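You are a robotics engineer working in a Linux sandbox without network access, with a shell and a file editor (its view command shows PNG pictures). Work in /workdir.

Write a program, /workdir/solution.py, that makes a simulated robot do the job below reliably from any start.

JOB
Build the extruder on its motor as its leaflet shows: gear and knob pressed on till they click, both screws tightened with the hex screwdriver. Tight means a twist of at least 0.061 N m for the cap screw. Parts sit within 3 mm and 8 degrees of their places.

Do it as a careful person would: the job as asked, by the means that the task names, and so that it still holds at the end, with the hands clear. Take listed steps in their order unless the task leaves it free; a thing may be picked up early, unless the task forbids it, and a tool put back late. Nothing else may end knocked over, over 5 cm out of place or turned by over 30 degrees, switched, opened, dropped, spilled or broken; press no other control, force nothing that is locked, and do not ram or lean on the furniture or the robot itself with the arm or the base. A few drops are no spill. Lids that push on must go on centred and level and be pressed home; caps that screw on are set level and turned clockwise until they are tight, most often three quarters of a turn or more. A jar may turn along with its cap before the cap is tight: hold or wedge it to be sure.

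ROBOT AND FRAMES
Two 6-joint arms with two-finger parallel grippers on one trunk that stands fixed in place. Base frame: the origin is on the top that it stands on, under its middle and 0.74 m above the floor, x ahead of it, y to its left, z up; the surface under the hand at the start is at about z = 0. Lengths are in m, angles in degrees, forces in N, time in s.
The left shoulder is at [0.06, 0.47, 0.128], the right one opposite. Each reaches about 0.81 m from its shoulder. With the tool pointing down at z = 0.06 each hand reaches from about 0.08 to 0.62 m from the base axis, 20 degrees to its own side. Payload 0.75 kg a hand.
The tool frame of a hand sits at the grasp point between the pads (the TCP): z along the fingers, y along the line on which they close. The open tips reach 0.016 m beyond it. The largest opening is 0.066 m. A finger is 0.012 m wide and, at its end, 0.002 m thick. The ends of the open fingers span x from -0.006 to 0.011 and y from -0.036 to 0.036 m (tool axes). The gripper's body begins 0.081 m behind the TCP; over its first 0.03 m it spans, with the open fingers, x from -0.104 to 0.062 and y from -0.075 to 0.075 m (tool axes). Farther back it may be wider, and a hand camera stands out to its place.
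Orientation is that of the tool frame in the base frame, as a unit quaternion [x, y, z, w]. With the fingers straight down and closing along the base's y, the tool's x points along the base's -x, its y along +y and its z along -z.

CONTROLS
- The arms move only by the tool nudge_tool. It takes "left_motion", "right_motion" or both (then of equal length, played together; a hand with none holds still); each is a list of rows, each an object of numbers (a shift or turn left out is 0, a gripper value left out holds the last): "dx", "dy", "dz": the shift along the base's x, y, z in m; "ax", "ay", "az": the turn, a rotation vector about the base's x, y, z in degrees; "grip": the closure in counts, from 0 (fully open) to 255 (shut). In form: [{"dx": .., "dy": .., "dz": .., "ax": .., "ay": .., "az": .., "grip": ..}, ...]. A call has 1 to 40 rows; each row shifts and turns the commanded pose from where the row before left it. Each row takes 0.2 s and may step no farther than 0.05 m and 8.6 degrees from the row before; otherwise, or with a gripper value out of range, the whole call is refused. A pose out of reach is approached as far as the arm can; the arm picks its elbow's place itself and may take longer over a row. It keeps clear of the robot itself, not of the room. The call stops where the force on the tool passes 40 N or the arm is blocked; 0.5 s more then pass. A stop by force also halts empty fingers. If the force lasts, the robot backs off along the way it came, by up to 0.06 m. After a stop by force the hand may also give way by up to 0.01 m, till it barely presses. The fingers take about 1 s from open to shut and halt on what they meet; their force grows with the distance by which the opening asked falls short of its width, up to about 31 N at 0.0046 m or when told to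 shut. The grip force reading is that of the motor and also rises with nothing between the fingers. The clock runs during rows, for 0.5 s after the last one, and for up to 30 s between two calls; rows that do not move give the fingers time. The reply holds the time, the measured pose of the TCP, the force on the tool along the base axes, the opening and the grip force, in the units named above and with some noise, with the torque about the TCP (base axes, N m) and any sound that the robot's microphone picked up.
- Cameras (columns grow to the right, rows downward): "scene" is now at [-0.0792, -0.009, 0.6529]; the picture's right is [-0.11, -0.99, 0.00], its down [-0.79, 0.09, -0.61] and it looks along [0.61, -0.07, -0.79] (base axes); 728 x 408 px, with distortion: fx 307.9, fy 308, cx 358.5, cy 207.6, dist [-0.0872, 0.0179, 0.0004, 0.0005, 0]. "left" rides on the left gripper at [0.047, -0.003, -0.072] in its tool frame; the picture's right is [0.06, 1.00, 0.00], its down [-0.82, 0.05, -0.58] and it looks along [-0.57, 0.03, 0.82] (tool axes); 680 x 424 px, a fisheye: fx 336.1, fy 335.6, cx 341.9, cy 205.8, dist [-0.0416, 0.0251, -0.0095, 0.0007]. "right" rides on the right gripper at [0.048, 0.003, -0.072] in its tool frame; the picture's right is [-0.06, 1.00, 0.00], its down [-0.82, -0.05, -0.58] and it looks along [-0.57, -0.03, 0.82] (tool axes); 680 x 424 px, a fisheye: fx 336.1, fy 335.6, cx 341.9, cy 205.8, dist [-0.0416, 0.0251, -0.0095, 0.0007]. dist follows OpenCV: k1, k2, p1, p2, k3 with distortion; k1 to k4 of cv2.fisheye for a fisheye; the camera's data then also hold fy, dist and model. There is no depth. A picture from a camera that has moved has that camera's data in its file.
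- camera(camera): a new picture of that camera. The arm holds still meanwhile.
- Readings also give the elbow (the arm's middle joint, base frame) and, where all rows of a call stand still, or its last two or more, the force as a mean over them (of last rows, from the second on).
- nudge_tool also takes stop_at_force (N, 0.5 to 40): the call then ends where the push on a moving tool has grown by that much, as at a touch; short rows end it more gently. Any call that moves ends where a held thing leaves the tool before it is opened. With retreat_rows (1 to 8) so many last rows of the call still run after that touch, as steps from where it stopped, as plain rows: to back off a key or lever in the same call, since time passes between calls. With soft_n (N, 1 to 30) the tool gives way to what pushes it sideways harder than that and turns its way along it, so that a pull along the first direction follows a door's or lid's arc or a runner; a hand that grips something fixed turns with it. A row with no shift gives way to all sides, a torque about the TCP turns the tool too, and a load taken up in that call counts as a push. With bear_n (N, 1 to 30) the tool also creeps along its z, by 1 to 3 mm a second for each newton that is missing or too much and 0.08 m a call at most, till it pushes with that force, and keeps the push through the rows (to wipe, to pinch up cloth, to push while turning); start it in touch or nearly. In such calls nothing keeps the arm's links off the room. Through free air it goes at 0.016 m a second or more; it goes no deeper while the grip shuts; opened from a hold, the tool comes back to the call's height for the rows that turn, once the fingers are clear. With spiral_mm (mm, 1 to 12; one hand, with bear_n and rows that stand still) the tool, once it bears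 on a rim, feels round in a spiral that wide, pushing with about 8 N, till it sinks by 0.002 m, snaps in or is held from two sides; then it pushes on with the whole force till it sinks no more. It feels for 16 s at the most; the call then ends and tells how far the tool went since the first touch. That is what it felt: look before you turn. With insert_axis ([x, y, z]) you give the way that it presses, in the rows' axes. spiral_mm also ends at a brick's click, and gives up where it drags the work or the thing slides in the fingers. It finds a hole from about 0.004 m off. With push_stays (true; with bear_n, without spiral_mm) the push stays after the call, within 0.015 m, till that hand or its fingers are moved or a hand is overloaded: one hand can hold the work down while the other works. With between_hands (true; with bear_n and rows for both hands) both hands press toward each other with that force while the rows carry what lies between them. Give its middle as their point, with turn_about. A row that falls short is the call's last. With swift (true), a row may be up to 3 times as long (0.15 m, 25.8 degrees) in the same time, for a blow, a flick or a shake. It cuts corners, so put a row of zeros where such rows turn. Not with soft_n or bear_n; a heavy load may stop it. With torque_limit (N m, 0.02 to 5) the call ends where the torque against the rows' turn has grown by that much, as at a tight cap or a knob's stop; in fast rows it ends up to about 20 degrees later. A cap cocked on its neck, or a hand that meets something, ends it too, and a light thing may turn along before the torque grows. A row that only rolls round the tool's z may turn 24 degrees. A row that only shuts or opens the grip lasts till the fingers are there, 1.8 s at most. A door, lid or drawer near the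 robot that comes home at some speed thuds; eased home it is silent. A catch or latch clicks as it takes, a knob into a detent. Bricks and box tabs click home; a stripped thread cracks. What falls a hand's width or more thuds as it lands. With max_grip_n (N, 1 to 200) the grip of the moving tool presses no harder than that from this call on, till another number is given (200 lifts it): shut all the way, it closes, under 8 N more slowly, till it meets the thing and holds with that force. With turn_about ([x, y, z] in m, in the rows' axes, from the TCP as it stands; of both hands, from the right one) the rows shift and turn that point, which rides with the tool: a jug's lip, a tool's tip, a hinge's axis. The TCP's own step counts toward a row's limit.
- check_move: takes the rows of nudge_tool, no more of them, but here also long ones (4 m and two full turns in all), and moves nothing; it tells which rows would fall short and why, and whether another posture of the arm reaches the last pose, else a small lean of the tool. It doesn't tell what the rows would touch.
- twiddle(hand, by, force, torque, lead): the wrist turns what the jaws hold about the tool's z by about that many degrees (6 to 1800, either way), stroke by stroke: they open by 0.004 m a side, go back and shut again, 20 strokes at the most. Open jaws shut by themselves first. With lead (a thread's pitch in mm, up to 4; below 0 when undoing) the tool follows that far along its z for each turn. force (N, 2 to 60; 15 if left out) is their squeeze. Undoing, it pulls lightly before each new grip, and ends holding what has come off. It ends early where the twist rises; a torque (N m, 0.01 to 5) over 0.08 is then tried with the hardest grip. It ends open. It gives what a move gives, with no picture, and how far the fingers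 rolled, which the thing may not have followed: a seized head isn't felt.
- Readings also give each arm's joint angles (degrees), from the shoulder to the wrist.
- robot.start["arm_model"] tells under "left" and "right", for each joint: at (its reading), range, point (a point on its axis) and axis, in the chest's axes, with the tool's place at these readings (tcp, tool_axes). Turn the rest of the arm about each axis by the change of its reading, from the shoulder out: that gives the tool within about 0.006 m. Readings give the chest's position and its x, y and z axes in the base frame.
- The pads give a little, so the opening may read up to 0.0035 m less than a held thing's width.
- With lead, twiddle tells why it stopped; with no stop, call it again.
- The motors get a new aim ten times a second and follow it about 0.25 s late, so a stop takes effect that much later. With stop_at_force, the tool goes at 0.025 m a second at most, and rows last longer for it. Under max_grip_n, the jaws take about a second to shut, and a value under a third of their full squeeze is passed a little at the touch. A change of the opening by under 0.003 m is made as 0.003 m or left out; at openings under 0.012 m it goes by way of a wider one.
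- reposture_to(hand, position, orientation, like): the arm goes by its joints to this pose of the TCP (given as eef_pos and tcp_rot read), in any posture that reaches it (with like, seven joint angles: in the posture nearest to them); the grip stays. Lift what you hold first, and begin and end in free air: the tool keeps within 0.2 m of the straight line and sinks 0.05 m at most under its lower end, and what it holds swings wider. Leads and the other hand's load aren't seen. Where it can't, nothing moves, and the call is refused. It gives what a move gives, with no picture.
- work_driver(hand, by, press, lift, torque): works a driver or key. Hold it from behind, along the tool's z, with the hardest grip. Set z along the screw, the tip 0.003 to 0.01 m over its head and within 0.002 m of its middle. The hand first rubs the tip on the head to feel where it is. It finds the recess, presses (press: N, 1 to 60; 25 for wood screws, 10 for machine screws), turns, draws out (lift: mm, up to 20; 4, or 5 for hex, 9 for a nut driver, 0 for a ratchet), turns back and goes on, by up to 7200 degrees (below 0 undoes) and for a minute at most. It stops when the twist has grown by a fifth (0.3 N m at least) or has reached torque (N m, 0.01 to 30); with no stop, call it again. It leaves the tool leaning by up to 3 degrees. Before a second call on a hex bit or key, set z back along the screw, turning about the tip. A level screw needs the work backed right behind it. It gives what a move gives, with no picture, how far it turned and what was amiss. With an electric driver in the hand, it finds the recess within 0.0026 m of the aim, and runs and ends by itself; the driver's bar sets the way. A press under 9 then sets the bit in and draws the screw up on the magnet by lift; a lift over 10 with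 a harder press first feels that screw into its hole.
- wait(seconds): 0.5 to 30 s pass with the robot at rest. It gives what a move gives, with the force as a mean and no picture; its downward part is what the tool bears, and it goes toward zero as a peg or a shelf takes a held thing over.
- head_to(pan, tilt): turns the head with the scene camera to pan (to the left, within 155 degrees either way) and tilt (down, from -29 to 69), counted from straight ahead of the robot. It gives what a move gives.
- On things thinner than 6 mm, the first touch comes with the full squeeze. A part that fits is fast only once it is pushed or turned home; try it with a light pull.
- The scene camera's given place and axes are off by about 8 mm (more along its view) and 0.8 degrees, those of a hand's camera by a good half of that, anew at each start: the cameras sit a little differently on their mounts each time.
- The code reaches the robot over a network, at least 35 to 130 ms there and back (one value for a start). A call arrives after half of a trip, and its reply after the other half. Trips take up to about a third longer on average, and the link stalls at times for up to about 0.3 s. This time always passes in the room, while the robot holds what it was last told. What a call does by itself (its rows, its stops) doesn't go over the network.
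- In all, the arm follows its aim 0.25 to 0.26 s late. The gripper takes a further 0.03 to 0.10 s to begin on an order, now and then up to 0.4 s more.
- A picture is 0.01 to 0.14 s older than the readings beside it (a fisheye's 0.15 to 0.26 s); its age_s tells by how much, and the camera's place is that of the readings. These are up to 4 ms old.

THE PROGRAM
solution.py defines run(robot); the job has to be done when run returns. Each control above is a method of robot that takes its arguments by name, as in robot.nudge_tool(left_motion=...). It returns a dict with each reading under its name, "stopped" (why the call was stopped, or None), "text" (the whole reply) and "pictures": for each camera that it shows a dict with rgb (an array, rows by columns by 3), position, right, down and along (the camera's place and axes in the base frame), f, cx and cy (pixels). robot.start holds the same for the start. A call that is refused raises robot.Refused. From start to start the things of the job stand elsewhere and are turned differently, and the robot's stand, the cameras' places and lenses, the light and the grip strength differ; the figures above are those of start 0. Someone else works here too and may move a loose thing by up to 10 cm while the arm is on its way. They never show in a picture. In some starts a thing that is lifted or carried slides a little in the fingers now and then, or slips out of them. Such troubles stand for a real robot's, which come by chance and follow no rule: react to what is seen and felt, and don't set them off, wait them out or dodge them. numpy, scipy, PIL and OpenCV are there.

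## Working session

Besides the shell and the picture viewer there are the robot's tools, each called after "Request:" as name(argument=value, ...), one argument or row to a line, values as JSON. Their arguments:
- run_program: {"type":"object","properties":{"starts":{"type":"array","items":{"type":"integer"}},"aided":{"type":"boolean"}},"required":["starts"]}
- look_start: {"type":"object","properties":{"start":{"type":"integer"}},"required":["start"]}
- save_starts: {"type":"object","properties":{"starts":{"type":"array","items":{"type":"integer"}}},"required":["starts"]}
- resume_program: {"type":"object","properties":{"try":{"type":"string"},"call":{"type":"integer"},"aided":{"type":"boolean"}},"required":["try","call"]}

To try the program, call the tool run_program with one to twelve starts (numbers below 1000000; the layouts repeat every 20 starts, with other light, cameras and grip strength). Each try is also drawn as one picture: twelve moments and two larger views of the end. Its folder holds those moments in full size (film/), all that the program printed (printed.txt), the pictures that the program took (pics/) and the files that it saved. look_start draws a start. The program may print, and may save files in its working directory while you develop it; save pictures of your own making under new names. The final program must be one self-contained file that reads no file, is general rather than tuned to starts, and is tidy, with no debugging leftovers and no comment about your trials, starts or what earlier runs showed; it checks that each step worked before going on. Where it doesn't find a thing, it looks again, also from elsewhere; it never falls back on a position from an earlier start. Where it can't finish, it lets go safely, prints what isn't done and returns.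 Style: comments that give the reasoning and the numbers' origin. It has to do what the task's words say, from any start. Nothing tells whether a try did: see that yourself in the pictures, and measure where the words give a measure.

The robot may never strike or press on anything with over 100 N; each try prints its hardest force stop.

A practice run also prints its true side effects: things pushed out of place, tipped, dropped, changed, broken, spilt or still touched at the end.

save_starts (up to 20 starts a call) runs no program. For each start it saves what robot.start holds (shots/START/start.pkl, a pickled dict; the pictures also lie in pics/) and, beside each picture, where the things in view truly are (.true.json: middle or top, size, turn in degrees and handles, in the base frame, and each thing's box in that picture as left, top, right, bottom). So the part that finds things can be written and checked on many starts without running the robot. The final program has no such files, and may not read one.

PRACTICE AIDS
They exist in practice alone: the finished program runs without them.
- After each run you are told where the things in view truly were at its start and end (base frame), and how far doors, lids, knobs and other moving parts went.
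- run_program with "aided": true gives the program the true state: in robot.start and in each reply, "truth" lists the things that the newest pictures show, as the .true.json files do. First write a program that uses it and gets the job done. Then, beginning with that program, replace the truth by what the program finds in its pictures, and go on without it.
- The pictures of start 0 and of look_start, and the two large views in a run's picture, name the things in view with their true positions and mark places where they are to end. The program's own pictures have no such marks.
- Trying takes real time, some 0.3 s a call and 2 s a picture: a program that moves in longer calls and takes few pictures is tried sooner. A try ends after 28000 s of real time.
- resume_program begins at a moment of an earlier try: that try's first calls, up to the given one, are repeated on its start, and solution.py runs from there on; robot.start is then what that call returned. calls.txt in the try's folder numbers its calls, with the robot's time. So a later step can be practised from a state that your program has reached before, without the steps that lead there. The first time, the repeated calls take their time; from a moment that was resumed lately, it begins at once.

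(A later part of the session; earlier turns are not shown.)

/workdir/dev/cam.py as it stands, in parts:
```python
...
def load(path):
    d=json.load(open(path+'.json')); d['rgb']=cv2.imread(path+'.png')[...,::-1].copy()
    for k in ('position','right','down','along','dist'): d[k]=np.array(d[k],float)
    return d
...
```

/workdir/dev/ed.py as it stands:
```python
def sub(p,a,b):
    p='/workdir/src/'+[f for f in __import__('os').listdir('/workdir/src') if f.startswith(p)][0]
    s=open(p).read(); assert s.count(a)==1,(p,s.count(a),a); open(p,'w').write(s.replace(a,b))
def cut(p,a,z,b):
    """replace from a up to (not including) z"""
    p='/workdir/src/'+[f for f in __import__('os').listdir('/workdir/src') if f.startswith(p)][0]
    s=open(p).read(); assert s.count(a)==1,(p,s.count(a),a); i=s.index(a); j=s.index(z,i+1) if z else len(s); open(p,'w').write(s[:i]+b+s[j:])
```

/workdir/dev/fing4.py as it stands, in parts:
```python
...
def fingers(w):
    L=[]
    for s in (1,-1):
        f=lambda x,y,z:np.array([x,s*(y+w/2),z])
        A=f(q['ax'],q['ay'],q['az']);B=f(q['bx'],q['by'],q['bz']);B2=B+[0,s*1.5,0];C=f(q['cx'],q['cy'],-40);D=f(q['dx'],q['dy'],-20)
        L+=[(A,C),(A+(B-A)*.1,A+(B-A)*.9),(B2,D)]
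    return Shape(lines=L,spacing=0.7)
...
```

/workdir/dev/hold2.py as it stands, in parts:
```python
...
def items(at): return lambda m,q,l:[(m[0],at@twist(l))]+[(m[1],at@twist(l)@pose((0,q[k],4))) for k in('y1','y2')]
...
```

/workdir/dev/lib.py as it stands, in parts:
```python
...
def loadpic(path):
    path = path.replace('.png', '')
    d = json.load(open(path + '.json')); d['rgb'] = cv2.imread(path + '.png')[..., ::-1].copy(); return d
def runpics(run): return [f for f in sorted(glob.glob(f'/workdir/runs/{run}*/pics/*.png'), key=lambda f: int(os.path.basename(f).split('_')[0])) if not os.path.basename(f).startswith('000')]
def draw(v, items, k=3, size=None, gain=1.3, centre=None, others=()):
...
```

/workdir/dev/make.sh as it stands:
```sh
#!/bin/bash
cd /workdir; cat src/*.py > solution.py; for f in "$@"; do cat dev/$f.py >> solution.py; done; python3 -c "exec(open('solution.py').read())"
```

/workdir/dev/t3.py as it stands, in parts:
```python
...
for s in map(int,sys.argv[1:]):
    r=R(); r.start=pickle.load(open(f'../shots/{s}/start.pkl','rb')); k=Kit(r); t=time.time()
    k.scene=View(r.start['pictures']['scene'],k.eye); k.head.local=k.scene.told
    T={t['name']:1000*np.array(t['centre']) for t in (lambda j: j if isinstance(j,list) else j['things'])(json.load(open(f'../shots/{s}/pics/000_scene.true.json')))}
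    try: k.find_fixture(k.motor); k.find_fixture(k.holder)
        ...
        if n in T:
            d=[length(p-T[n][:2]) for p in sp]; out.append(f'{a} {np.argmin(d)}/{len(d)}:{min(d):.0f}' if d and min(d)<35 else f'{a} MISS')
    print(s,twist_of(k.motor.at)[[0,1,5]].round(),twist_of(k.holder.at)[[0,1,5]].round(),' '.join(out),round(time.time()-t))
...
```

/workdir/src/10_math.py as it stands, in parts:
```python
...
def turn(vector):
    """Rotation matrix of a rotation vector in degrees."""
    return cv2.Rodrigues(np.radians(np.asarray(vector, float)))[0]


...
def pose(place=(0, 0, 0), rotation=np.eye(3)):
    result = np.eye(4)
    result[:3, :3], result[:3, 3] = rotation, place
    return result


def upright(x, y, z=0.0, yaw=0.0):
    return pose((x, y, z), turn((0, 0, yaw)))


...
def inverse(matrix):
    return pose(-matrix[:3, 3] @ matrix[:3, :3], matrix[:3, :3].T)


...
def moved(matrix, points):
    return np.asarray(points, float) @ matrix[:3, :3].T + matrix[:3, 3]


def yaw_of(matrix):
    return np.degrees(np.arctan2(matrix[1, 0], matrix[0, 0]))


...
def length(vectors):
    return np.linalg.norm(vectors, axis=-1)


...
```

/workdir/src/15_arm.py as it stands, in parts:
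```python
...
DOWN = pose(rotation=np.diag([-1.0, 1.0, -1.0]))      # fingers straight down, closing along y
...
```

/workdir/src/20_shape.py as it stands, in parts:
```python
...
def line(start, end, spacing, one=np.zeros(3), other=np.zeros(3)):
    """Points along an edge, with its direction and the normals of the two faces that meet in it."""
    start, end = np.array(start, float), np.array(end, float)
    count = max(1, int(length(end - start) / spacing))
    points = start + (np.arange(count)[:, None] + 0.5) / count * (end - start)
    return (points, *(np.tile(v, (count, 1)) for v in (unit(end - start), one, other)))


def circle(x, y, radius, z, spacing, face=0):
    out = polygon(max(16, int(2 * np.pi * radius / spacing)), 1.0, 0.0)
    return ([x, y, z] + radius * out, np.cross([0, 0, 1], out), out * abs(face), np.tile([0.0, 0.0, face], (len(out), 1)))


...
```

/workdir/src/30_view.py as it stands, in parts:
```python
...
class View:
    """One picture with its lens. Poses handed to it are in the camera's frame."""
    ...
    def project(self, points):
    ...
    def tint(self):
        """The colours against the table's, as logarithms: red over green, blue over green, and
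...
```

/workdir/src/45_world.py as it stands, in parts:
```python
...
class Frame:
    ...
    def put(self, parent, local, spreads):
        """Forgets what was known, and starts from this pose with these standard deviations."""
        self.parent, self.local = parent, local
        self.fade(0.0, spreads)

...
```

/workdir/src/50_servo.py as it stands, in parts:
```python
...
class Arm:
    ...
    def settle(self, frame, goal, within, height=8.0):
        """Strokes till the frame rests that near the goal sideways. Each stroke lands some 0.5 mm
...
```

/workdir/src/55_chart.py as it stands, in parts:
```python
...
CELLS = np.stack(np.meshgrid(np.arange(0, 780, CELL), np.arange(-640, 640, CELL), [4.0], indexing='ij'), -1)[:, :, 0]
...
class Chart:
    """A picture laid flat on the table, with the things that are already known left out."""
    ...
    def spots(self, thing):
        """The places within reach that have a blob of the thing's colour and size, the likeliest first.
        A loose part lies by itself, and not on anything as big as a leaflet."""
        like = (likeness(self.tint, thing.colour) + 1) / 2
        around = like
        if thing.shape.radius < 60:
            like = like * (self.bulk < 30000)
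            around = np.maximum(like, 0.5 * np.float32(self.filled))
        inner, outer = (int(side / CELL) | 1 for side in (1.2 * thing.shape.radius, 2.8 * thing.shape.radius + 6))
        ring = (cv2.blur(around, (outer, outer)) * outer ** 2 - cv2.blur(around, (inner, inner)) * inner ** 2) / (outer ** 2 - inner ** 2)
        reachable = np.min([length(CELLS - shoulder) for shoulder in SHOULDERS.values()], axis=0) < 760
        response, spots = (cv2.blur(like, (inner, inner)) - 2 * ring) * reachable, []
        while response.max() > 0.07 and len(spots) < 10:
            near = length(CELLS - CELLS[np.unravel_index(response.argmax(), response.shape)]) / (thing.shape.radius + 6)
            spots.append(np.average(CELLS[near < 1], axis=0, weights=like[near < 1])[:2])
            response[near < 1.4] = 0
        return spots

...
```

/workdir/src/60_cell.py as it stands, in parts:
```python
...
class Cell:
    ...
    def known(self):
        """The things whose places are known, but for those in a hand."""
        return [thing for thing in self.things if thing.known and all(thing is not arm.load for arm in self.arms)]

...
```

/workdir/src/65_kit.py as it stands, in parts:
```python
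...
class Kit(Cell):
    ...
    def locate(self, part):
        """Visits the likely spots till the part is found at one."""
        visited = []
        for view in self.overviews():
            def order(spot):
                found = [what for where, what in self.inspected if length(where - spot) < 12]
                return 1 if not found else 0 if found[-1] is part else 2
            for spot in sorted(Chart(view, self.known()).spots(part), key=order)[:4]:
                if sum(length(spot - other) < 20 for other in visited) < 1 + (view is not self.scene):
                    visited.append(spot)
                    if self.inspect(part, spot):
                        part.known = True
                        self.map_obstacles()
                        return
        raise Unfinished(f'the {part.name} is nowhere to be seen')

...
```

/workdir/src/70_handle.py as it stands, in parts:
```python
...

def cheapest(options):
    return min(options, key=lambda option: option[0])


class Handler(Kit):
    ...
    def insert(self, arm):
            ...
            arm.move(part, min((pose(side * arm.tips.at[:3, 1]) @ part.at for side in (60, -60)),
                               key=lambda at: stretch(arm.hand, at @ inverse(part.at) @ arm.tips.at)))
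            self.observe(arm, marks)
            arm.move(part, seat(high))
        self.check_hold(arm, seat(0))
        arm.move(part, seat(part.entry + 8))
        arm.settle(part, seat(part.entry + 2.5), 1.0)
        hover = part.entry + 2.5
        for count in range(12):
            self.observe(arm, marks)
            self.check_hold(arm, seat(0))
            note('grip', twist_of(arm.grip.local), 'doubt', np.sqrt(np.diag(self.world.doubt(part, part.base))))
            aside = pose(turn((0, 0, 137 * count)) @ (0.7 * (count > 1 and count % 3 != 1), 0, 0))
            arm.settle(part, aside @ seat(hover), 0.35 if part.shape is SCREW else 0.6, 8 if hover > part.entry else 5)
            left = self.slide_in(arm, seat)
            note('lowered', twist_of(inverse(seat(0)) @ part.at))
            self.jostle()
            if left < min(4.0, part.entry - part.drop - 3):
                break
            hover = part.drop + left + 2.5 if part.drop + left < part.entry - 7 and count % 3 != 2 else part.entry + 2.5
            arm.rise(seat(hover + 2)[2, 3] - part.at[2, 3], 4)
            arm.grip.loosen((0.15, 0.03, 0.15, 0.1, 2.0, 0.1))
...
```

Request:
run_program(
  starts=[2,6,8,9,11,13,17,24],
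)

```text
start 2: the program ran to its end; ended at 73 s after 42 calls; force stops 0; side effects: none; picture: runs/019_start2/film.png
truly, at the start (base frame, m): extruder body middle [0.206, 0.043, 0.011], turned 143.0 degrees; pivot bush middle [0.407, 0.047, 0.008], turned 16.0 degrees; tension lever middle [0.184, -0.112, 0.007], turned -13.0 degrees; idler bearing middle [0.398, -0.13, 0.004], turned -71.0 degrees; extruder cover middle [0.358, 0.253, 0.007], turned 175.0 degrees; pressure spring middle [0.45, -0.005, 0.005], turned 74.0 degrees; cap screw middle [0.395, -0.2, 0.022], turned 90.0 degrees; cap screw middle [0.395, -0.234, 0.022], turned 90.0 degrees; drive gear middle [0.343, 0.081, 0.007], turned 169.0 degrees; feed knob middle [0.42, -0.058, 0.007], turned 17.0 degrees; hex screwdriver middle [0.393, -0.281, 0.076], turned -90.0 degrees; spring rest middle [0.295, -0.27, 0.003], turned -90.0 degrees; spent cartridge middle [0.342, 0.336, 0.028], turned -78.0 degrees; extruder leaflet middle [0.609, 0.034, 0.133], turned -86.0 degrees; new cartridge middle [0.311, 0.433, 0.028], turned -155.0 degrees; fan hood middle [0.44, 0.43, 0.02], turned -96.0 degrees
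truly, at the end (base frame, m): extruder body middle [0.206, 0.043, 0.011], turned 143.0 degrees; pivot bush middle [0.407, 0.047, 0.008], turned 16.0 degrees; tension lever middle [0.184, -0.112, 0.007], turned -13.0 degrees; idler bearing middle [0.398, -0.13, 0.004], turned -71.0 degrees; extruder cover middle [0.358, 0.253, 0.007], turned 175.0 degrees; pressure spring middle [0.45, -0.005, 0.005], turned 74.0 degrees; cap screw middle [0.395, -0.2, 0.022], turned 90.0 degrees; cap screw middle [0.395, -0.234, 0.022], turned 90.0 degrees; drive gear middle [0.343, 0.081, 0.007], turned 169.0 degrees; feed knob middle [0.42, -0.058, 0.007], turned 17.0 degrees; hex screwdriver middle [0.393, -0.281, 0.076], turned -90.0 degrees; spent cartridge middle [0.342, 0.336, 0.028], turned -78.0 degrees; new cartridge middle [0.311, 0.433, 0.028], turned -155.0 degrees; spring rest middle [0.295, -0.27, 0.003], turned -90.0 degrees; fan hood middle [0.44, 0.43, 0.02], turned -96.0 degrees; filter tub middle [0.33, 0.59, 0.033], turned -90.0 degrees
sim 73 s, 42 calls, 10 pictures, cpu 14 s

start 6: the program ran to its end; ended at 73 s after 42 calls; force stops 0; side effects: none; picture: runs/019_start6/film.png
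truly, at the start (base frame, m): extruder body middle [0.271, 0.151, 0.011], turned -93.0 degrees; pivot bush middle [0.21, -0.183, 0.008], turned -41.0 degrees; tension lever middle [0.137, 0.203, 0.007], turned 122.0 degrees; idler bearing middle [0.363, -0.08, 0.004], turned -64.0 degrees; extruder cover middle [0.468, 0.233, 0.007], turned 152.0 degrees; pressure spring middle [0.379, 0.034, 0.005], turned -168.0 degrees; cap screw middle [0.345, -0.15, 0.022], turned 90.0 degrees; cap screw middle [0.345, -0.184, 0.022], turned 90.0 degrees; drive gear middle [0.238, 0.009, 0.007], turned 7.0 degrees; feed knob middle [0.181, -0.059, 0.007], turned -99.0 degrees; hex screwdriver middle [0.343, -0.231, 0.076], turned -90.0 degrees; extruder leaflet middle [0.538, -0.104, 0.133], turned -92.0 degrees; spring rest middle [0.245, -0.22, 0.003], turned -90.0 degrees; spent cartridge middle [0.292, 0.385, 0.028], turned -78.0 degrees; new cartridge middle [0.261, 0.483, 0.028], turned -155.0 degrees; fan hood middle [0.39, 0.48, 0.02], turned -96.0 degrees
truly, at the end (base frame, m): extruder body middle [0.271, 0.151, 0.011], turned -93.0 degrees; pivot bush middle [0.21, -0.183, 0.008], turned -41.0 degrees; tension lever middle [0.137, 0.203, 0.007], turned 122.0 degrees; idler bearing middle [0.363, -0.08, 0.004], turned -64.0 degrees; extruder cover middle [0.468, 0.233, 0.007], turned 152.0 degrees; pressure spring middle [0.379, 0.034, 0.005], turned -168.0 degrees; cap screw middle [0.345, -0.15, 0.022], turned 90.0 degrees; cap screw middle [0.345, -0.184, 0.022], turned 90.0 degrees; drive gear middle [0.238, 0.009, 0.007], turned 7.0 degrees; feed knob middle [0.181, -0.059, 0.007], turned -99.0 degrees; hex screwdriver middle [0.343, -0.231, 0.076],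 turned -90.0 degrees; spent cartridge middle [0.292, 0.385, 0.028], turned -78.0 degrees; new cartridge middle [0.261, 0.483, 0.028], turned -155.0 degrees; spring rest middle [0.245, -0.22, 0.003], turned -90.0 degrees; fan hood middle [0.39, 0.48, 0.02], turned -96.0 degrees; filter tub middle [0.28, 0.64, 0.033], turned -90.0 degrees
sim 73 s, 42 calls, 10 pictures, cpu 11 s

start 8: the program ran to its end; ended at 75 s after 42 calls; force stops 0; side effects: none; picture: runs/019_start8/film.png
truly, at the start (base frame, m): extruder body middle [0.218, 0.022, 0.011], turned -35.0 degrees; pivot bush middle [0.405, 0.287, 0.008], turned -161.0 degrees; tension lever middle [0.322, 0.117, 0.007], turned 80.0 degrees; idler bearing middle [0.379, 0.143, 0.004], turned 75.0 degrees; extruder cover middle [0.42, -0.107, 0.007], turned -138.0 degrees; pressure spring middle [0.444, 0.005, 0.005], turned 142.0 degrees; cap screw middle [0.395, -0.2, 0.022], turned 90.0 degrees; cap screw middle [0.395, -0.234, 0.022], turned 90.0 degrees; drive gear middle [0.32, -0.368, 0.007], turned 82.0 degrees; feed knob middle [0.386, 0.051, 0.007], turned -10.0 degrees; hex screwdriver middle [0.393, -0.281, 0.076], turned -90.0 degrees; spring rest middle [0.295, -0.27, 0.003], turned -90.0 degrees; extruder leaflet middle [0.582, -0.021, 0.133], turned -91.0 degrees; spent cartridge middle [0.342, 0.335, 0.028], turned -78.0 degrees; new cartridge middle [0.311, 0.433, 0.028], turned -155.0 degrees; fan hood middle [0.44, 0.43, 0.02], turned -96.0 degrees
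truly, at the end (base frame, m): extruder body middle [0.218, 0.022, 0.011], turned -35.0 degrees; pivot bush middle [0.405, 0.287, 0.008], turned -161.0 degrees; tension lever middle [0.322, 0.117, 0.007], turned 80.0 degrees; idler bearing middle [0.379, 0.143, 0.004], turned 75.0 degrees; extruder cover middle [0.42, -0.107, 0.007], turned -138.0 degrees; pressure spring middle [0.444, 0.005, 0.005], turned 142.0 degrees; cap screw middle [0.395, -0.2, 0.022], turned 90.0 degrees; cap screw middle [0.395, -0.234, 0.022], turned 90.0 degrees; drive gear middle [0.32, -0.368, 0.007], turned 82.0 degrees; feed knob middle [0.386, 0.051, 0.007], turned -10.0 degrees; hex screwdriver middle [0.393, -0.281, 0.076], turned -90.0 degrees; spent cartridge middle [0.342, 0.335, 0.028], turned -78.0 degrees; new cartridge middle [0.311, 0.433, 0.028], turned -155.0 degrees; spring rest middle [0.295, -0.27, 0.003], turned -90.0 degrees; fan hood middle [0.44, 0.43, 0.02], turned -96.0 degrees; filter tub middle [0.33, 0.59, 0.033], turned -90.0 degrees
sim 75 s, 42 calls, 10 pictures, cpu 16 s

start 9: the program ran to its end; ended at 70 s after 42 calls; force stops 0; side effects: none; picture: runs/019_start9/film.png
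truly, at the start (base frame, m): extruder body middle [0.341, 0.231, 0.011], turned 127.0 degrees; pivot bush middle [0.423, 0.094, 0.008], turned 20.0 degrees; tension lever middle [0.213, 0.133, 0.007], turned -31.0 degrees; idler bearing middle [0.447, 0.012, 0.004], turned 24.0 degrees; extruder cover middle [0.348, 0.332, 0.007], turned -29.0 degrees; pressure spring middle [0.335, -0.089, 0.005], turned 57.0 degrees; cap screw middle [0.395, -0.1, 0.022], turned 90.0 degrees; cap screw middle [0.395, -0.134, 0.022], turned 90.0 degrees; drive gear middle [0.401, -0.252, 0.007], turned 77.0 degrees; feed knob middle [0.216, 0.009, 0.007], turned -139.0 degrees; hex screwdriver middle [0.393, -0.181, 0.076], turned -90.0 degrees; spring rest middle [0.295, -0.17, 0.003], turned -90.0 degrees; spent cartridge middle [0.342, 0.436, 0.028], turned -78.0 degrees; extruder leaflet middle [0.619, 0.191, 0.133], turned -92.0 degrees; new cartridge middle [0.311, 0.533, 0.028], turned -155.0 degrees
truly, at the end (base frame, m): extruder body middle [0.341, 0.231, 0.011], turned 127.0 degrees; pivot bush middle [0.423, 0.094, 0.008], turned 20.0 degrees; tension lever middle [0.213, 0.133, 0.007], turned -31.0 degrees; idler bearing middle [0.447, 0.012, 0.004], turned 24.0 degrees; extruder cover middle [0.348, 0.332, 0.007], turned -29.0 degrees; pressure spring middle [0.335, -0.089, 0.005], turned 57.0 degrees; cap screw middle [0.395, -0.1, 0.022], turned 90.0 degrees; cap screw middle [0.395, -0.134, 0.022], turned 90.0 degrees; drive gear middle [0.401, -0.252, 0.007], turned 77.0 degrees; feed knob middle [0.216, 0.009, 0.007], turned -139.0 degrees; hex screwdriver middle [0.393, -0.181, 0.076], turned -90.0 degrees; spent cartridge middle [0.342, 0.436, 0.028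], turned -78.0 degrees; spring rest middle [0.295, -0.17, 0.003], turned -90.0 degrees; new cartridge middle [0.311, 0.533, 0.028], turned -155.0 degrees; fan hood middle [0.44, 0.53, 0.02], turned -96.0 degrees
sim 70 s, 42 calls, 10 pictures, cpu 12 s

start 11: the program ran to its end; ended at 75 s after 42 calls; force stops 0; side effects: none; picture: runs/019_start11/film.png
truly, at the start (base frame, m): extruder body middle [0.169, -0.063, 0.011], turned -103.0 degrees; pivot bush middle [0.343, -0.123, 0.008], turned -158.0 degrees; tension lever middle [0.139, 0.142, 0.007], turned -79.0 degrees; idler bearing middle [0.283, -0.082, 0.004], turned 89.0 degrees; extruder cover middle [0.276, 0.179, 0.007], turned -6.0 degrees; pressure spring middle [0.17, -0.149, 0.005], turned -116.0 degrees; cap screw middle [0.345, -0.15, 0.022], turned 90.0 degrees; cap screw middle [0.345, -0.184, 0.022], turned 90.0 degrees; drive gear middle [0.22, -0.138, 0.007], turned 159.0 degrees; feed knob middle [0.393, 0.058, 0.007], turned -149.0 degrees; hex screwdriver middle [0.343, -0.231, 0.076], turned -90.0 degrees; spring rest middle [0.245, -0.22, 0.003], turned -90.0 degrees; extruder leaflet middle [0.55, 0.101, 0.133], turned -86.0 degrees; spent cartridge middle [0.292, 0.386, 0.028], turned -78.0 degrees; new cartridge middle [0.261, 0.483, 0.028], turned -155.0 degrees; fan hood middle [0.39, 0.48, 0.02], turned -96.0 degrees
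truly, at the end (base frame, m): extruder body middle [0.169, -0.063, 0.011], turned -103.0 degrees; pivot bush middle [0.343, -0.123, 0.008], turned -158.0 degrees; tension lever middle [0.139, 0.142, 0.007], turned -79.0 degrees; idler bearing middle [0.283, -0.082, 0.004], turned 89.0 degrees; extruder cover middle [0.276, 0.179, 0.007], turned -6.0 degrees; pressure spring middle [0.17, -0.149, 0.005], turned -116.0 degrees; cap screw middle [0.345, -0.15, 0.022], turned 90.0 degrees; cap screw middle [0.345, -0.184, 0.022], turned 90.0 degrees; drive gear middle [0.22, -0.138, 0.007], turned 159.0 degrees; feed knob middle [0.393, 0.058, 0.007], turned -149.0 degrees; hex screwdriver middle [0.343, -0.231, 0.076], turned -90.0 degrees; spent cartridge middle [0.292, 0.386, 0.028], turned -78.0 degrees; new cartridge middle [0.261, 0.483, 0.028], turned -155.0 degrees; spring rest middle [0.245, -0.22, 0.003], turned -90.0 degrees; fan hood middle [0.39, 0.48, 0.02], turned -96.0 degrees; filter tub middle [0.28, 0.64, 0.033], turned -90.0 degrees
sim 75 s, 42 calls, 10 pictures, cpu 11 s

start 13: the program ran to its end; ended at 71 s after 42 calls; force stops 0; side effects: none; picture: runs/019_start13/film.png
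truly, at the start (base frame, m): extruder body middle [0.415, 0.221, 0.011], turned -111.0 degrees; pivot bush middle [0.39, 0.021, 0.008], turned -99.0 degrees; tension lever middle [0.31, 0.159, 0.007], turned 73.0 degrees; idler bearing middle [0.217, 0.122, 0.004], turned 2.0 degrees; extruder cover middle [0.224, -0.055, 0.007], turned 63.0 degrees; pressure spring middle [0.401, -0.137, 0.005], turned 77.0 degrees; cap screw middle [0.395, -0.2, 0.022], turned 90.0 degrees; cap screw middle [0.395, -0.234, 0.022], turned 90.0 degrees; drive gear middle [0.423, -0.032, 0.007], turned -5.0 degrees; feed knob middle [0.212, -0.292, 0.007], turned 123.0 degrees; hex screwdriver middle [0.393, -0.281, 0.076], turned -90.0 degrees; spring rest middle [0.295, -0.27, 0.003], turned -90.0 degrees; spent cartridge middle [0.342, 0.336, 0.028], turned -78.0 degrees; extruder leaflet middle [0.607, -0.077, 0.133], turned -94.0 degrees; new cartridge middle [0.311, 0.433, 0.028], turned -155.0 degrees; fan hood middle [0.44, 0.43, 0.02], turned -96.0 degrees
truly, at the end (base frame, m): extruder body middle [0.415, 0.221, 0.011], turned -111.0 degrees; pivot bush middle [0.39, 0.021, 0.008], turned -99.0 degrees; tension lever middle [0.31, 0.159, 0.007], turned 73.0 degrees; idler bearing middle [0.217, 0.122, 0.004], turned 2.0 degrees; extruder cover middle [0.224, -0.055, 0.007], turned 63.0 degrees; pressure spring middle [0.401, -0.137, 0.005], turned 77.0 degrees; cap screw middle [0.395, -0.2, 0.022], turned 90.0 degrees; cap screw middle [0.395, -0.234, 0.022], turned 90.0 degrees; drive gear middle [0.423, -0.032, 0.007], turned -5.0 degrees; feed knob middle [0.212, -0.292, 0.007], turned 123.0 degrees; hex screwdriver middle [0.393, -0.281, 0.076], turned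 -90.0 degrees; spent cartridge middle [0.342, 0.336, 0.028], turned -78.0 degrees; new cartridge middle [0.311, 0.433, 0.028], turned -155.0 degrees; spring rest middle [0.295, -0.27, 0.003], turned -90.0 degrees; fan hood middle [0.44, 0.43, 0.02], turned -96.0 degrees; filter tub middle [0.33, 0.59, 0.033], turned -90.0 degrees
sim 71 s, 42 calls, 10 pictures, cpu 12 s

start 17: the program ran to its end; ended at 71 s after 42 calls; force stops 0; side effects: none; picture: runs/019_start17/film.png
truly, at the start (base frame, m): extruder body middle [0.318, 0.055, 0.011], turned -11.0 degrees; pivot bush middle [0.414, -0.203, 0.008], turned 170.0 degrees; tension lever middle [0.098, 0.054, 0.007], turned 69.0 degrees; idler bearing middle [0.252, -0.248, 0.004], turned -175.0 degrees; extruder cover middle [0.161, -0.124, 0.007], turned 27.0 degrees; pressure spring middle [0.183, -0.189, 0.005], turned 71.0 degrees; cap screw middle [0.345, -0.25, 0.022], turned 90.0 degrees; cap screw middle [0.345, -0.284, 0.022], turned 90.0 degrees; drive gear middle [0.364, -0.077, 0.007], turned -120.0 degrees; feed knob middle [0.23, -0.2, 0.007], turned 71.0 degrees; hex screwdriver middle [0.343, -0.331, 0.076], turned -90.0 degrees; extruder leaflet middle [0.555, -0.076, 0.133], turned -90.0 degrees; spring rest middle [0.245, -0.32, 0.003], turned -90.0 degrees; spent cartridge middle [0.292, 0.286, 0.028], turned -78.0 degrees; new cartridge middle [0.261, 0.383, 0.028], turned -155.0 degrees; fan hood middle [0.39, 0.38, 0.02], turned -96.0 degrees
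truly, at the end (base frame, m): extruder body middle [0.318, 0.055, 0.011], turned -11.0 degrees; pivot bush middle [0.414, -0.203, 0.008], turned 170.0 degrees; tension lever middle [0.098, 0.054, 0.007], turned 69.0 degrees; idler bearing middle [0.252, -0.248, 0.004], turned -175.0 degrees; extruder cover middle [0.161, -0.124, 0.007], turned 27.0 degrees; pressure spring middle [0.183, -0.189, 0.005], turned 71.0 degrees; cap screw middle [0.345, -0.25, 0.022], turned 90.0 degrees; cap screw middle [0.345, -0.284, 0.022], turned 90.0 degrees; drive gear middle [0.364, -0.077, 0.007], turned -120.0 degrees; feed knob middle [0.23, -0.2, 0.007], turned 71.0 degrees; hex screwdriver middle [0.343, -0.331, 0.076], turned -90.0 degrees; new cartridge middle [0.261, 0.383, 0.028], turned -155.0 degrees; spent cartridge middle [0.292, 0.286, 0.028], turned -78.0 degrees; spring rest middle [0.245, -0.32, 0.003], turned -90.0 degrees; fan hood middle [0.39, 0.38, 0.02], turned -96.0 degrees; filter tub middle [0.28, 0.54, 0.033], turned -90.0 degrees
sim 71 s, 42 calls, 10 pictures, cpu 12 s

start 24: the program ran to its end; ended at 75 s after 42 calls; force stops 0; side effects: none; picture: runs/019_start24/film.png
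truly, at the start (base frame, m): extruder body middle [0.324, 0.141, 0.011], turned 174.0 degrees; pivot bush middle [0.074, -0.127, 0.008], turned 9.0 degrees; tension lever middle [0.39, 0.006, 0.007], turned -40.0 degrees; idler bearing middle [0.133, -0.334, 0.004], turned 63.0 degrees; extruder cover middle [0.153, 0.146, 0.007], turned 110.0 degrees; pressure spring middle [0.177, -0.295, 0.005], turned 156.0 degrees; cap screw middle [0.345, -0.2, 0.022], turned 90.0 degrees; cap screw middle [0.345, -0.234, 0.022], turned 90.0 degrees; drive gear middle [0.194, 0.081, 0.007], turned 159.0 degrees; feed knob middle [0.065, -0.239, 0.007], turned 37.0 degrees; hex screwdriver middle [0.343, -0.281, 0.076], turned -90.0 degrees; spent cartridge middle [0.292, 0.335, 0.028], turned -78.0 degrees; extruder leaflet middle [0.555, 0.049, 0.133], turned -88.0 degrees; spring rest middle [0.245, -0.27, 0.003], turned -90.0 degrees; new cartridge middle [0.261, 0.433, 0.028], turned -155.0 degrees; fan hood middle [0.39, 0.43, 0.02], turned -96.0 degrees
truly, at the end (base frame, m): extruder body middle [0.324, 0.141, 0.011], turned 174.0 degrees; pivot bush middle [0.074, -0.127, 0.008], turned 9.0 degrees; tension lever middle [0.39, 0.006, 0.007], turned -40.0 degrees; idler bearing middle [0.133, -0.334, 0.004], turned 63.0 degrees; extruder cover middle [0.153, 0.146, 0.007], turned 110.0 degrees; pressure spring middle [0.177, -0.295, 0.005], turned 156.0 degrees; cap screw middle [0.345, -0.2, 0.022], turned 90.0 degrees; cap screw middle [0.345, -0.234, 0.022], turned 90.0 degrees; drive gear middle [0.194, 0.081, 0.007], turned 159.0 degrees; feed knob middle [0.065, -0.239, 0.007], turned 37.0 degrees; hex screwdriver middle [0.343, -0.281, 0.076], turned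 -90.0 degrees; spent cartridge middle [0.292, 0.335, 0.028], turned -78.0 degrees; new cartridge middle [0.261, 0.433, 0.028], turned -155.0 degrees; spring rest middle [0.245, -0.27, 0.003], turned -90.0 degrees; fan hood middle [0.39, 0.43, 0.02], turned -96.0 degrees; filter tub middle [0.28, 0.59, 0.033], turned -90.0 degrees
sim 75 s, 42 calls, 10 pictures, cpu 15 s
```

```bash
cd /workdir/dev; grep -h 'fixture\|eye' ../runs/019_*/log.txt | sed 's/  */ /g' | cut -c1-150 | grep -v 'fixture motor'; cat > t6.py <<'E'
from lib import *
class R: pass
N=dict(body='extruder body', bush='pivot bush', lever='tension lever', spring='pressure spring', gear='drive gear', bearing='idler bearing', cover='extruder cover', knob='feed knob')
ims=[];crops=[]
for d in sorted(glob.glob('../runs/019_*')):
    s=int(d.split('start')[1])%20
    r=R(); r.start=pickle.load(open(f'../shots/{s}/start.pkl','rb')); k=Kit(r); Q=pickle.load(open(d+'/poses.pkl','rb'))
    k.scene=View(loadpic(runpics(d.split('/')[-1])[-1]),k.eye); k.eye.local=Q['eye']
    for t in (k.motor,k.holder): t.local=Q[t.name]; t.known=True
    k.driver.put(k.holder,k.driver.seat,np.zeros(6)); k.driver.known=True
    T={t['name']:1000*np.array(t['centre']) for t in (lambda j: j if isinstance(j,list) else j['things'])(json.load(open(f'../shots/{s}/pics/000_scene.true.json')))}
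    C=Chart(k.scene,k.known()); out=[]
    for a,n in N.items():
        sp=C.spots(getattr(k,a))
        if n in T:
            dd=[length(p-T[n][:2]) for p in sp]; out.append(f'{a} {np.argmin(dd)}/{len(dd)}:{min(dd):.0f}' if dd and min(dd)<25 else f'{a} MISS')
    print(s,' '.join(out))
    crops.append(draw(k.scene,[],k=6,size=26,centre=k.scene.project(moved(inverse(k.eye.at),T['idler bearing'])),gain=1))
    im=np.uint8(np.clip(128+100*np.stack([C.tint[...,2]+C.tint[...,1],C.tint[...,2],C.tint[...,2]+C.tint[...,0]],-1),0,255)).copy()
    for i,p in enumerate(C.spots(k.bearing)): cv2.circle(im,(int((p[1]+640)/2),int(p[0]/2)),12,(0,0,255) if i==0 else (0,255,0),1)
    ims.append(cv2.resize(im[::-1,::-1],(624,380),interpolation=cv2.INTER_AREA))
cv2.imwrite('a.png',np.vstack([np.hstack(crops),np.hstack(ims[:2]),np.hstack(ims[6:8])]))
E
python3 t6.py
```

```text
[ 5 t8 p1] fixture holder [0.85 0.42 0.35 0.29 0.13 0.08] 8
[ 38 t69 p9] eye [ 0.14 6.73 -1.42 -0.23 -0.19 0.43] motor [290.19 19.57 -0. 0.02 0.04 -0.27] holder [ 344.27 -229.67 0. -0. -0.01 -0.39]
[ 5 t8 p1] fixture holder [0.87 0.45 0.41 0.35 0.32 0.3 ] 12
[ 38 t65 p9] eye [ 0.36 2.01 -7.89 0.89 0.13 -0.3 ] motor [336.21 -27.78 0. 0.02 -0.12 0.51] holder [ 393.23 -272.2 0. -0.01 -0. 0.7 ]
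[ 5 t8 p1] fixture holder [0.83 0.45 0.32 0.31 0.1 0.07] 8
[ 38 t66 p9] eye [-1.52 -0.87 -3.62 0.61 0.34 -0.43] motor [293.99 -75.6 -0. 0.01 0.04 0.17] holder [ 349.18 -323.03 0. -0. -0. -0.09]
[ 5 t7 p1] fixture holder [0.86 0.34 0.31 0.24 0.18 0.17] 8
[ 38 t67 p9] eye [-0.03 2.29 -3.53 -0.38 -0.16 -0.15] motor [337.21 -30.91 0.01 -0.05 0.03 -0.69] holder [ 390.67 -279.55 0. -0.01 -0.01 -0.38]
[ 5 t7 p1] fixture holder [0.86 0.44 0.42 0.29 0.27 0.27] 12
[ 38 t69 p9] eye [-5.4 -0.23 3.94 -0.11 -0.31 0.2 ] motor [293.51 -30.69 -0. -0.03 -0.03 -0.29] holder [ 348.42 -282.61 0. -0.01 0. -0.38]
[ 5 t7 p1] fixture holder [0.84 0.48 0.31 0.28 0.12 0.1 ] 8
[ 38 t67 p9] eye [-1.66 1.05 1.72 0.04 0.42 0.02] motor [299.49 21.1 0.01 0.02 -0.17 0.32] holder [ 356.46 -228.55 0. -0. -0.01 0.17]
[ 5 t8 p1] fixture holder [0.85 0.47 0.32 0.31 0.27 0.27] 16
[ 38 t70 p9] eye [-11.23 2.67 3.84 -0.19 -0.76 -0.44] motor [340.53 -25.86 0. -0.04 -0.1 -0.35] holder [ 395.37 -278. 0. -0. -0. -0.26]
[ 5 t7 p1] fixture holder [0.83 0.4 0.36 0.27 0.12 0.11] 8
[ 38 t63 p9] eye [ 0.96 3.49 -0.22 -0.25 -0.33 0.58] motor [340.87 69. -0. -0.01 -0.07 -0.54] holder [ 395.5 -180.63 0. -0. -0. -0.63]
11 body 0/1:0 bush 3/5:1 lever 0/2:11 spring 1/4:0 gear 0/4:2 bearing 1/10:1 cover 0/1:3 knob 0/1:2
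13 body 0/2:8 bush 1/4:2 lever 0/2:11 spring 1/4:5 gear 0/4:4 bearing 2/7:2 cover 0/3:1 knob 0/1:6
17 body 0/1:6 bush 1/3:8 lever 0/3:10 spring 1/3:7 gear 0/3:12 bearing 0/8:7 cover 0/3:7 knob 0/1:8
2 body MISS bush MISS lever MISS spring MISS gear MISS bearing MISS cover MISS knob MISS
4 body 0/1:7 bush 2/3:4 lever 0/2:15 spring 1/3:5 gear 0/3:6 bearing 0/10:4 cover 0/3:4 knob 0/1:5
6 body 0/1:8 bush 1/3:13 lever 0/2:1 spring 1/3:10 gear 0/3:7 bearing 2/10:9 cover 0/2:9 knob 0/1:11
8 body 0/2:4 bush 0/5:8 lever 0/2:13 spring 2/4:5 gear 1/4:2 bearing 6/10:6 cover 0/3:3 knob 0/1:6
9 body 0/1:7 bush 4/5:5 lever 0/2:11 spring 3/5:2 gear 1/5:5 bearing 1/10:2 cover 0/2:5 knob 0/1:3
```

View /workdir/dev/a.png

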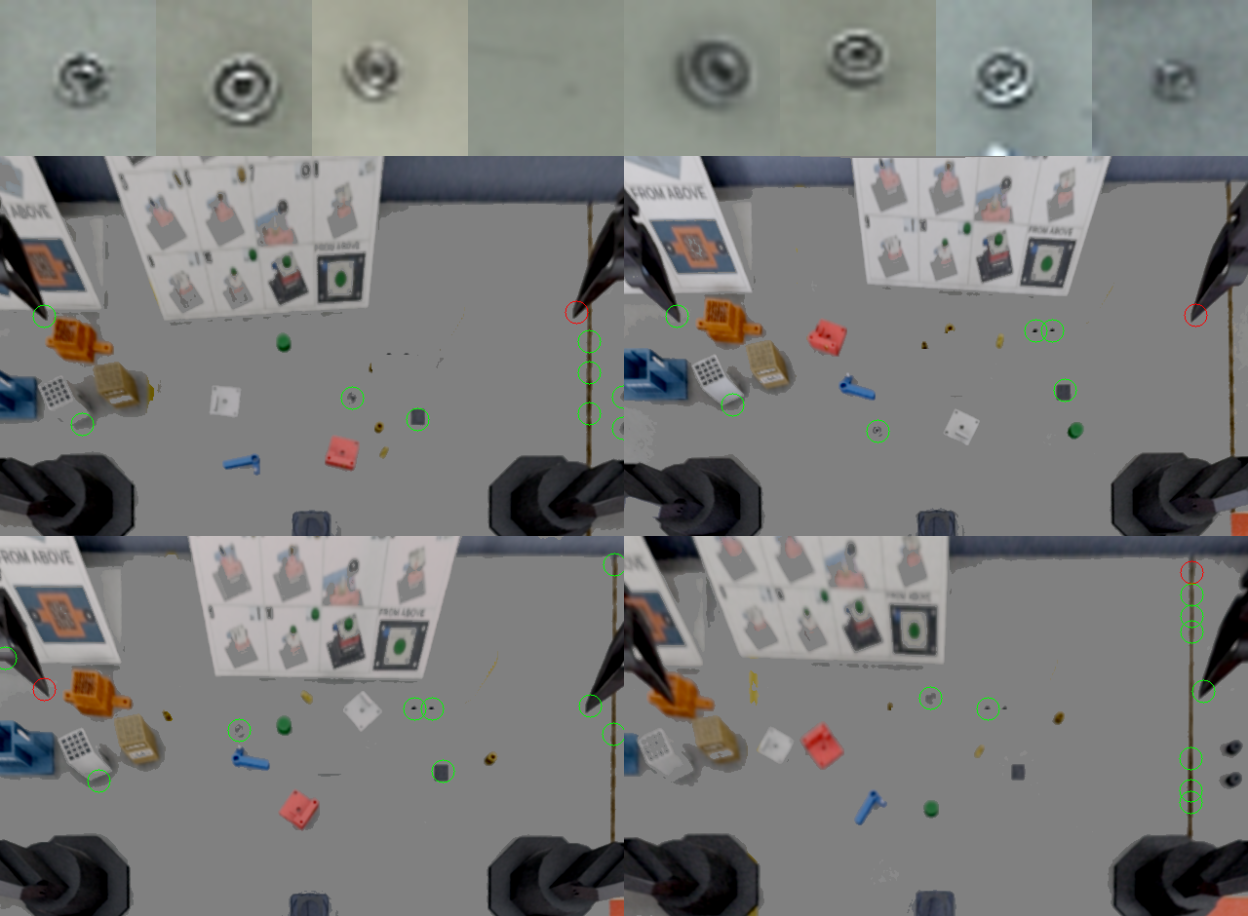

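```bash
cd /workdir/dev; sed -i "s#runs/{run}\*/pics#runs/{run}/pics#" lib.py; python3 - <<'E'
from ed import *
cut('55','        reachable = np.min','        while response','''        # Far to the sides lie the next kits and the parked hands, so blobs there come last.
        response, spots = (cv2.blur(like, (inner, inner)) - 2 * ring) / (1 + (length(CELLS - (250, 0, 0)) / 460) ** 6), []
''')
sub('55','response.max() > 0.07','response.max() > 0.05')
sub('55','The places within reach that','The places that')
sub('65','key=order)[:4]','key=order)[:5]')
sub('70','''            aside = pose(turn((0, 0, 137 * count)) @ (0.7 * (count > 1 and count % 3 != 1), 0, 0))
''','''            aside = upright(0, 0, 0, yaw_of(arm.tips.at @ DOWN))[:3, :2] @ probe
''')
sub('70','arm.settle(part, aside @ seat(hover)','arm.settle(part, pose(aside) @ seat(hover)')
sub('70','        for count in range(12):\n','        for count, probe in enumerate(PROBES):\n')
sub('70','\n\ndef cheapest','''# Where to try a part that sticks, across and along the closing line. Across it the camera can't well
# tell a part that lies aside from one that lies deeper in the fingers.
PROBES = ((0, 0), (0, 0), (0.8, 0), (-0.8, 0), (0, 0), (0, 0.7), (0, -0.7), (1.5, 0), (-1.5, 0), (0, 0))


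def cheapest''')
E
python3 t6.py; ./make.sh wrap
```

```text
11 body 0/1:0 bush 3/5:1 lever 0/1:11 spring 1/4:0 gear 0/4:2 bearing 0/10:1 cover 0/1:3 knob 0/1:2
13 body 0/1:8 bush 1/4:2 lever 0/1:11 spring 1/3:5 gear 0/3:4 bearing 0/9:2 cover 0/2:1 knob 0/1:6
17 body 0/1:6 bush 1/3:8 lever 0/1:10 spring 1/3:7 gear 0/3:12 bearing 0/8:7 cover 0/3:7 knob 0/1:8
2 body 0/2:3 bush 1/4:3 lever 0/1:10 spring 1/3:3 gear 0/3:2 bearing 0/10:6 cover 0/2:4 knob 0/2:8
4 body 0/1:7 bush 2/3:4 lever 0/1:15 spring 1/3:5 gear 0/3:6 bearing 0/9:4 cover 0/2:4 knob 0/1:5
6 body 0/1:8 bush 1/3:13 lever 0/1:1 spring 1/3:10 gear 0/3:7 bearing 0/10:9 cover 0/2:9 knob 0/1:11
8 body 0/1:4 bush 0/4:8 lever 0/1:13 spring 1/4:5 gear 2/4:2 bearing 2/10:6 cover 0/2:3 knob 0/1:6
9 body 0/1:7 bush 4/5:5 lever 0/1:11 spring 3/5:2 gear 0/5:5 bearing 0/10:2 cover 0/1:5 knob 0/1:3
```

Request:
run_program(
  starts=[0,5,3,6],
)

```text
start 0: the program ran to its end; ended at 1819 s after 918 calls; force stops 0; side effects: none; picture: runs/020_start0/film.png
truly, at the start (base frame, m): extruder body middle [0.194, 0.198, 0.011], turned 122.0 degrees; pivot bush middle [0.176, -0.125, 0.008], turned -98.0 degrees; tension lever middle [0.178, -0.06, 0.007], turned 172.0 degrees; idler bearing middle [0.347, -0.175, 0.004], turned 35.0 degrees; extruder cover middle [0.258, 0.056, 0.007], turned -93.0 degrees; pressure spring middle [0.293, -0.184, 0.005], turned 12.0 degrees; cap screw middle [0.345, -0.25, 0.022], turned 90.0 degrees; cap screw middle [0.345, -0.284, 0.022], turned 90.0 degrees; drive gear middle [0.194, 0.001, 0.007], turned -158.0 degrees; feed knob middle [0.307, -0.401, 0.007], turned 174.0 degrees; hex screwdriver middle [0.343, -0.331, 0.076], turned -90.0 degrees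; extruder leaflet middle [0.508, 0.002, 0.133], turned -94.0 degrees; spent cartridge middle [0.292, 0.286, 0.028], turned -78.0 degrees; spring rest middle [0.245, -0.32, 0.003], turned -90.0 degrees; fan hood middle [0.39, 0.38, 0.02], turned -96.0 degrees; new cartridge middle [0.261, 0.383, 0.028], turned -155.0 degrees
truly, at the end (base frame, m): extruder body middle [0.29, -0.08, 0.071], turned -89.0 degrees; tension lever middle [0.303, -0.075, 0.073], turned -89.0 degrees; idler bearing middle [0.29, -0.101, 0.076], turned 97.0 degrees; extruder cover middle [0.291, -0.08, 0.089], turned -90.0 degrees; cap screw middle [0.267, -0.103, 0.077], turned -7.0 degrees; cap screw middle [0.265, 0.044, 0.003], turned -164.0 degrees; feed knob middle [0.307, -0.401, 0.007], turned 174.0 degrees; new cartridge middle [0.261, 0.383, 0.028], turned -155.0 degrees; spent cartridge middle [0.292, 0.286, 0.028], turned -78.0 degrees; spring rest middle [0.245, -0.32, 0.003], turned -90.0 degrees; fan hood middle [0.39, 0.38, 0.02], turned -96.0 degrees; filter tub middle [0.28, 0.54, 0.033], turned -90.0 degrees; hex screwdriver middle [0.508, -0.252, 0.012], turned -69.0 degrees
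Trying again to put in the spring: the spring has turned too far in the fingers
Trying again to put in the screw: the screw has turned in the fingers
Trying again to tighten a screw: the screw is not tight
Trying again to tighten a screw: the driver is not in its place
Giving up at step 16: the driver is nowhere to be seen.
sim 1819 s, 918 calls, 174 pictures, cpu 503 s

start 5: the program ran to its end; ended at 1274 s after 818 calls; force stops 0; side effects: none; picture: runs/020_start5/film.png
truly, at the start (base frame, m): extruder body middle [0.414, -0.122, 0.011], turned -161.0 degrees; pivot bush middle [0.336, 0.194, 0.008], turned 156.0 degrees; tension lever middle [0.207, 0.241, 0.007], turned 134.0 degrees; idler bearing middle [0.378, 0.144, 0.004], turned 22.0 degrees; extruder cover middle [0.35, 0.065, 0.007], turned -163.0 degrees; pressure spring middle [0.246, -0.211, 0.005], turned 21.0 degrees; cap screw middle [0.395, -0.2, 0.022], turned 90.0 degrees; cap screw middle [0.395, -0.234, 0.022], turned 90.0 degrees; drive gear middle [0.525, -0.276, 0.007], turned -105.0 degrees; feed knob middle [0.144, -0.06, 0.007], turned -67.0 degrees; hex screwdriver middle [0.393, -0.281, 0.076], turned -90.0 degrees; extruder leaflet middle [0.569, 0.098, 0.133], turned -90.0 degrees; spring rest middle [0.295, -0.27, 0.003], turned -90.0 degrees; spent cartridge middle [0.342, 0.335, 0.028], turned -78.0 degrees; new cartridge middle [0.311, 0.433, 0.028], turned -155.0 degrees; fan hood middle [0.44, 0.43, 0.02], turned -96.0 degrees
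truly, at the end (base frame, m): extruder body middle [0.339, -0.03, 0.071], turned -88.0 degrees; tension lever middle [0.353, -0.026, 0.073], turned -89.0 degrees; idler bearing middle [0.341, -0.053, 0.08], turned 41.0 degrees; extruder cover middle [0.441, 0.041, 0.004], turned 90.0 degrees; pressure spring middle [0.343, -0.01, 0.071], turned 91.0 degrees; cap screw middle [0.395, -0.2, 0.022], turned 90.0 degrees; cap screw middle [0.395, -0.234, 0.022], turned 90.0 degrees; drive gear middle [0.34, -0.03, 0.074], turned -112.0 degrees; feed knob middle [0.144, -0.06, 0.007], turned -67.0 degrees; hex screwdriver middle [0.393, -0.281, 0.076], turned -90.0 degrees; spent cartridge middle [0.342, 0.335, 0.028], turned -78.0 degrees; new cartridge middle [0.311, 0.433, 0.028], turned -155.0 degrees; spring rest middle [0.295, -0.27, 0.003], turned -90.0 degrees; fan hood middle [0.44, 0.43, 0.02], turned -96.0 degrees; filter tub middle [0.33, 0.59, 0.033], turned -90.0 degrees
Trying again to put in the bush: the bush is not where it was
Trying again to put in the cover: the cover does not go in
Trying again to put in the cover: the cover slipped out of the fingers
Giving up at step 12: the cover is nowhere to be seen.
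sim 1274 s, 818 calls, 151 pictures, cpu 92 s

start 3: the program ran to its end; ended at 1764 s after 1059 calls; force stops 0; side effects: ex driver is still touched; picture: runs/020_start3/film.png
truly, at the start (base frame, m): extruder body middle [0.446, 0.072, 0.011], turned 121.0 degrees; pivot bush middle [0.457, -0.104, 0.008], turned 7.0 degrees; tension lever middle [0.358, 0.242, 0.007], turned -79.0 degrees; idler bearing middle [0.459, -0.162, 0.004], turned 175.0 degrees; extruder cover middle [0.451, 0.371, 0.007], turned -153.0 degrees; pressure spring middle [0.376, 0.172, 0.005], turned -122.0 degrees; cap screw middle [0.395, -0.1, 0.022], turned 90.0 degrees; cap screw middle [0.395, -0.134, 0.022], turned 90.0 degrees; drive gear middle [0.448, 0.199, 0.007], turned -101.0 degrees; feed knob middle [0.275, -0.116, 0.007], turned -11.0 degrees; hex screwdriver middle [0.393, -0.181, 0.076], turned -90.0 degrees; spent cartridge middle [0.342, 0.436, 0.028], turned -78.0 degrees; spring rest middle [0.295, -0.17, 0.003], turned -90.0 degrees; fan hood middle [0.44, 0.53, 0.02], turned -96.0 degrees; new cartridge middle [0.311, 0.533, 0.028], turned -155.0 degrees; extruder leaflet middle [0.611, 0.077, 0.133], turned -92.0 degrees
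truly, at the end (base frame, m): extruder body middle [0.339, 0.07, 0.071], turned -89.0 degrees; tension lever middle [0.353, 0.074, 0.073], turned -88.0 degrees; extruder cover middle [0.34, 0.071, 0.089], turned -90.0 degrees; cap screw middle [0.316, 0.047, 0.077], turned -153.0 degrees; cap screw middle [0.323, 0.139, 0.006], turned -11.0 degrees; feed knob middle [0.275, -0.116, 0.007], turned -11.0 degrees; hex screwdriver middle [0.2, 0.133, 0.156], turned -165.0 degrees; spent cartridge middle [0.342, 0.436, 0.028], turned -78.0 degrees; new cartridge middle [0.311, 0.533, 0.028], turned -155.0 degrees; extruder leaflet middle [0.611, 0.077, 0.133], turned -92.0 degrees; fan hood middle [0.44, 0.53, 0.02], turned -96.0 degrees
Trying again to put in the lever: the lever slipped out of the fingers
Trying again to put in the lever: stopped in row 1 (left hand): the held thing left the tool; the commanded pose is now the measured one
Trying again to put in the screw: the screw does not go in
Trying again to tighten a screw: the driver is not where it was
Trying again to tighten a screw: row 1 steps farther than a row can; nothing moved
Trying again to tighten a screw: row 1 steps farther than a row can; nothing moved
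Trying again to tighten a screw: the driver is not where it was
Trying again to tighten a screw: the driver is not where it was
Trying again to tighten a screw: row 1 steps farther than a row can; nothing moved
Trying again to tighten a screw: row 1 steps farther than a row can; nothing moved
Giving up at step 16: could not tighten a screw.
sim 1762 s, 1059 calls, 162 pictures, cpu 262 s

start 6: the program ran to its end; ended at 1368 s after 780 calls; force stops 1, the hardest at 47 N; side effects: none; picture: runs/020_start6/film.png
truly, at the start (base frame, m): extruder body middle [0.271, 0.151, 0.011], turned -93.0 degrees; pivot bush middle [0.21, -0.183, 0.008], turned -41.0 degrees; tension lever middle [0.137, 0.203, 0.007], turned 122.0 degrees; idler bearing middle [0.363, -0.08, 0.004], turned -64.0 degrees; extruder cover middle [0.468, 0.233, 0.007], turned 152.0 degrees; pressure spring middle [0.379, 0.034, 0.005], turned -168.0 degrees; cap screw middle [0.345, -0.15, 0.022], turned 90.0 degrees; cap screw middle [0.345, -0.184, 0.022], turned 90.0 degrees; drive gear middle [0.238, 0.009, 0.007], turned 7.0 degrees; feed knob middle [0.181, -0.059, 0.007], turned -99.0 degrees; hex screwdriver middle [0.343, -0.231, 0.076], turned -90.0 degrees; extruder leaflet middle [0.538, -0.104, 0.133], turned -92.0 degrees; spring rest middle [0.245, -0.22, 0.003], turned -90.0 degrees; spent cartridge middle [0.292, 0.385, 0.028], turned -78.0 degrees; new cartridge middle [0.261, 0.483, 0.028], turned -155.0 degrees; fan hood middle [0.39, 0.48, 0.02], turned -96.0 degrees
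truly, at the end (base frame, m): extruder body middle [0.289, 0.02, 0.071], turned -89.0 degrees; pivot bush middle [0.314, -0.004, 0.074], turned -144.0 degrees; tension lever middle [0.302, 0.024, 0.073], turned -87.0 degrees; idler bearing middle [0.29, -0.003, 0.076], turned 1.0 degrees; extruder cover middle [0.291, 0.02, 0.089], turned -91.0 degrees; pressure spring middle [0.294, 0.041, 0.071], turned -89.0 degrees; cap screw middle [0.266, -0.004, 0.077], turned 57.0 degrees; cap screw middle [0.267, 0.043, 0.077], turned -125.0 degrees; feed knob middle [0.181, -0.059, 0.007], turned -99.0 degrees; spring rest middle [0.245, -0.22, 0.003], turned -90.0 degrees; spent cartridge middle [0.292, 0.385, 0.028], turned -78.0 degrees; new cartridge middle [0.261, 0.483, 0.028], turned -155.0 degrees; hex screwdriver middle [0.404, -0.29, 0.012], turned 172.0 degrees; fan hood middle [0.39, 0.48, 0.02], turned -96.0 degrees; extruder leaflet middle [0.538, -0.104, 0.133], turned -92.0 degrees; filter tub middle [0.28, 0.64, 0.033], turned -90.0 degrees
Trying again to tighten a screw: the screw is not tight
Trying again to tighten a screw: the driver is not in its place
Trying again to tighten a screw: the fingers cannot get at the driver
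Trying again to tighten a screw: stopped in row 3 (right hand): the force on the tool passed its limit at 47 N (the readings are from after the stop); the commanded pose is now the measured one
Trying again to tighten a screw: the fingers cannot get at the driver
Trying again to tighten a screw: the fingers cannot get at the driver
Trying again to tighten a screw: the fingers cannot get at the driver
Giving up at step 16: could not tighten a screw.
sim 1368 s, 780 calls, 139 pictures, cpu 197 s
```

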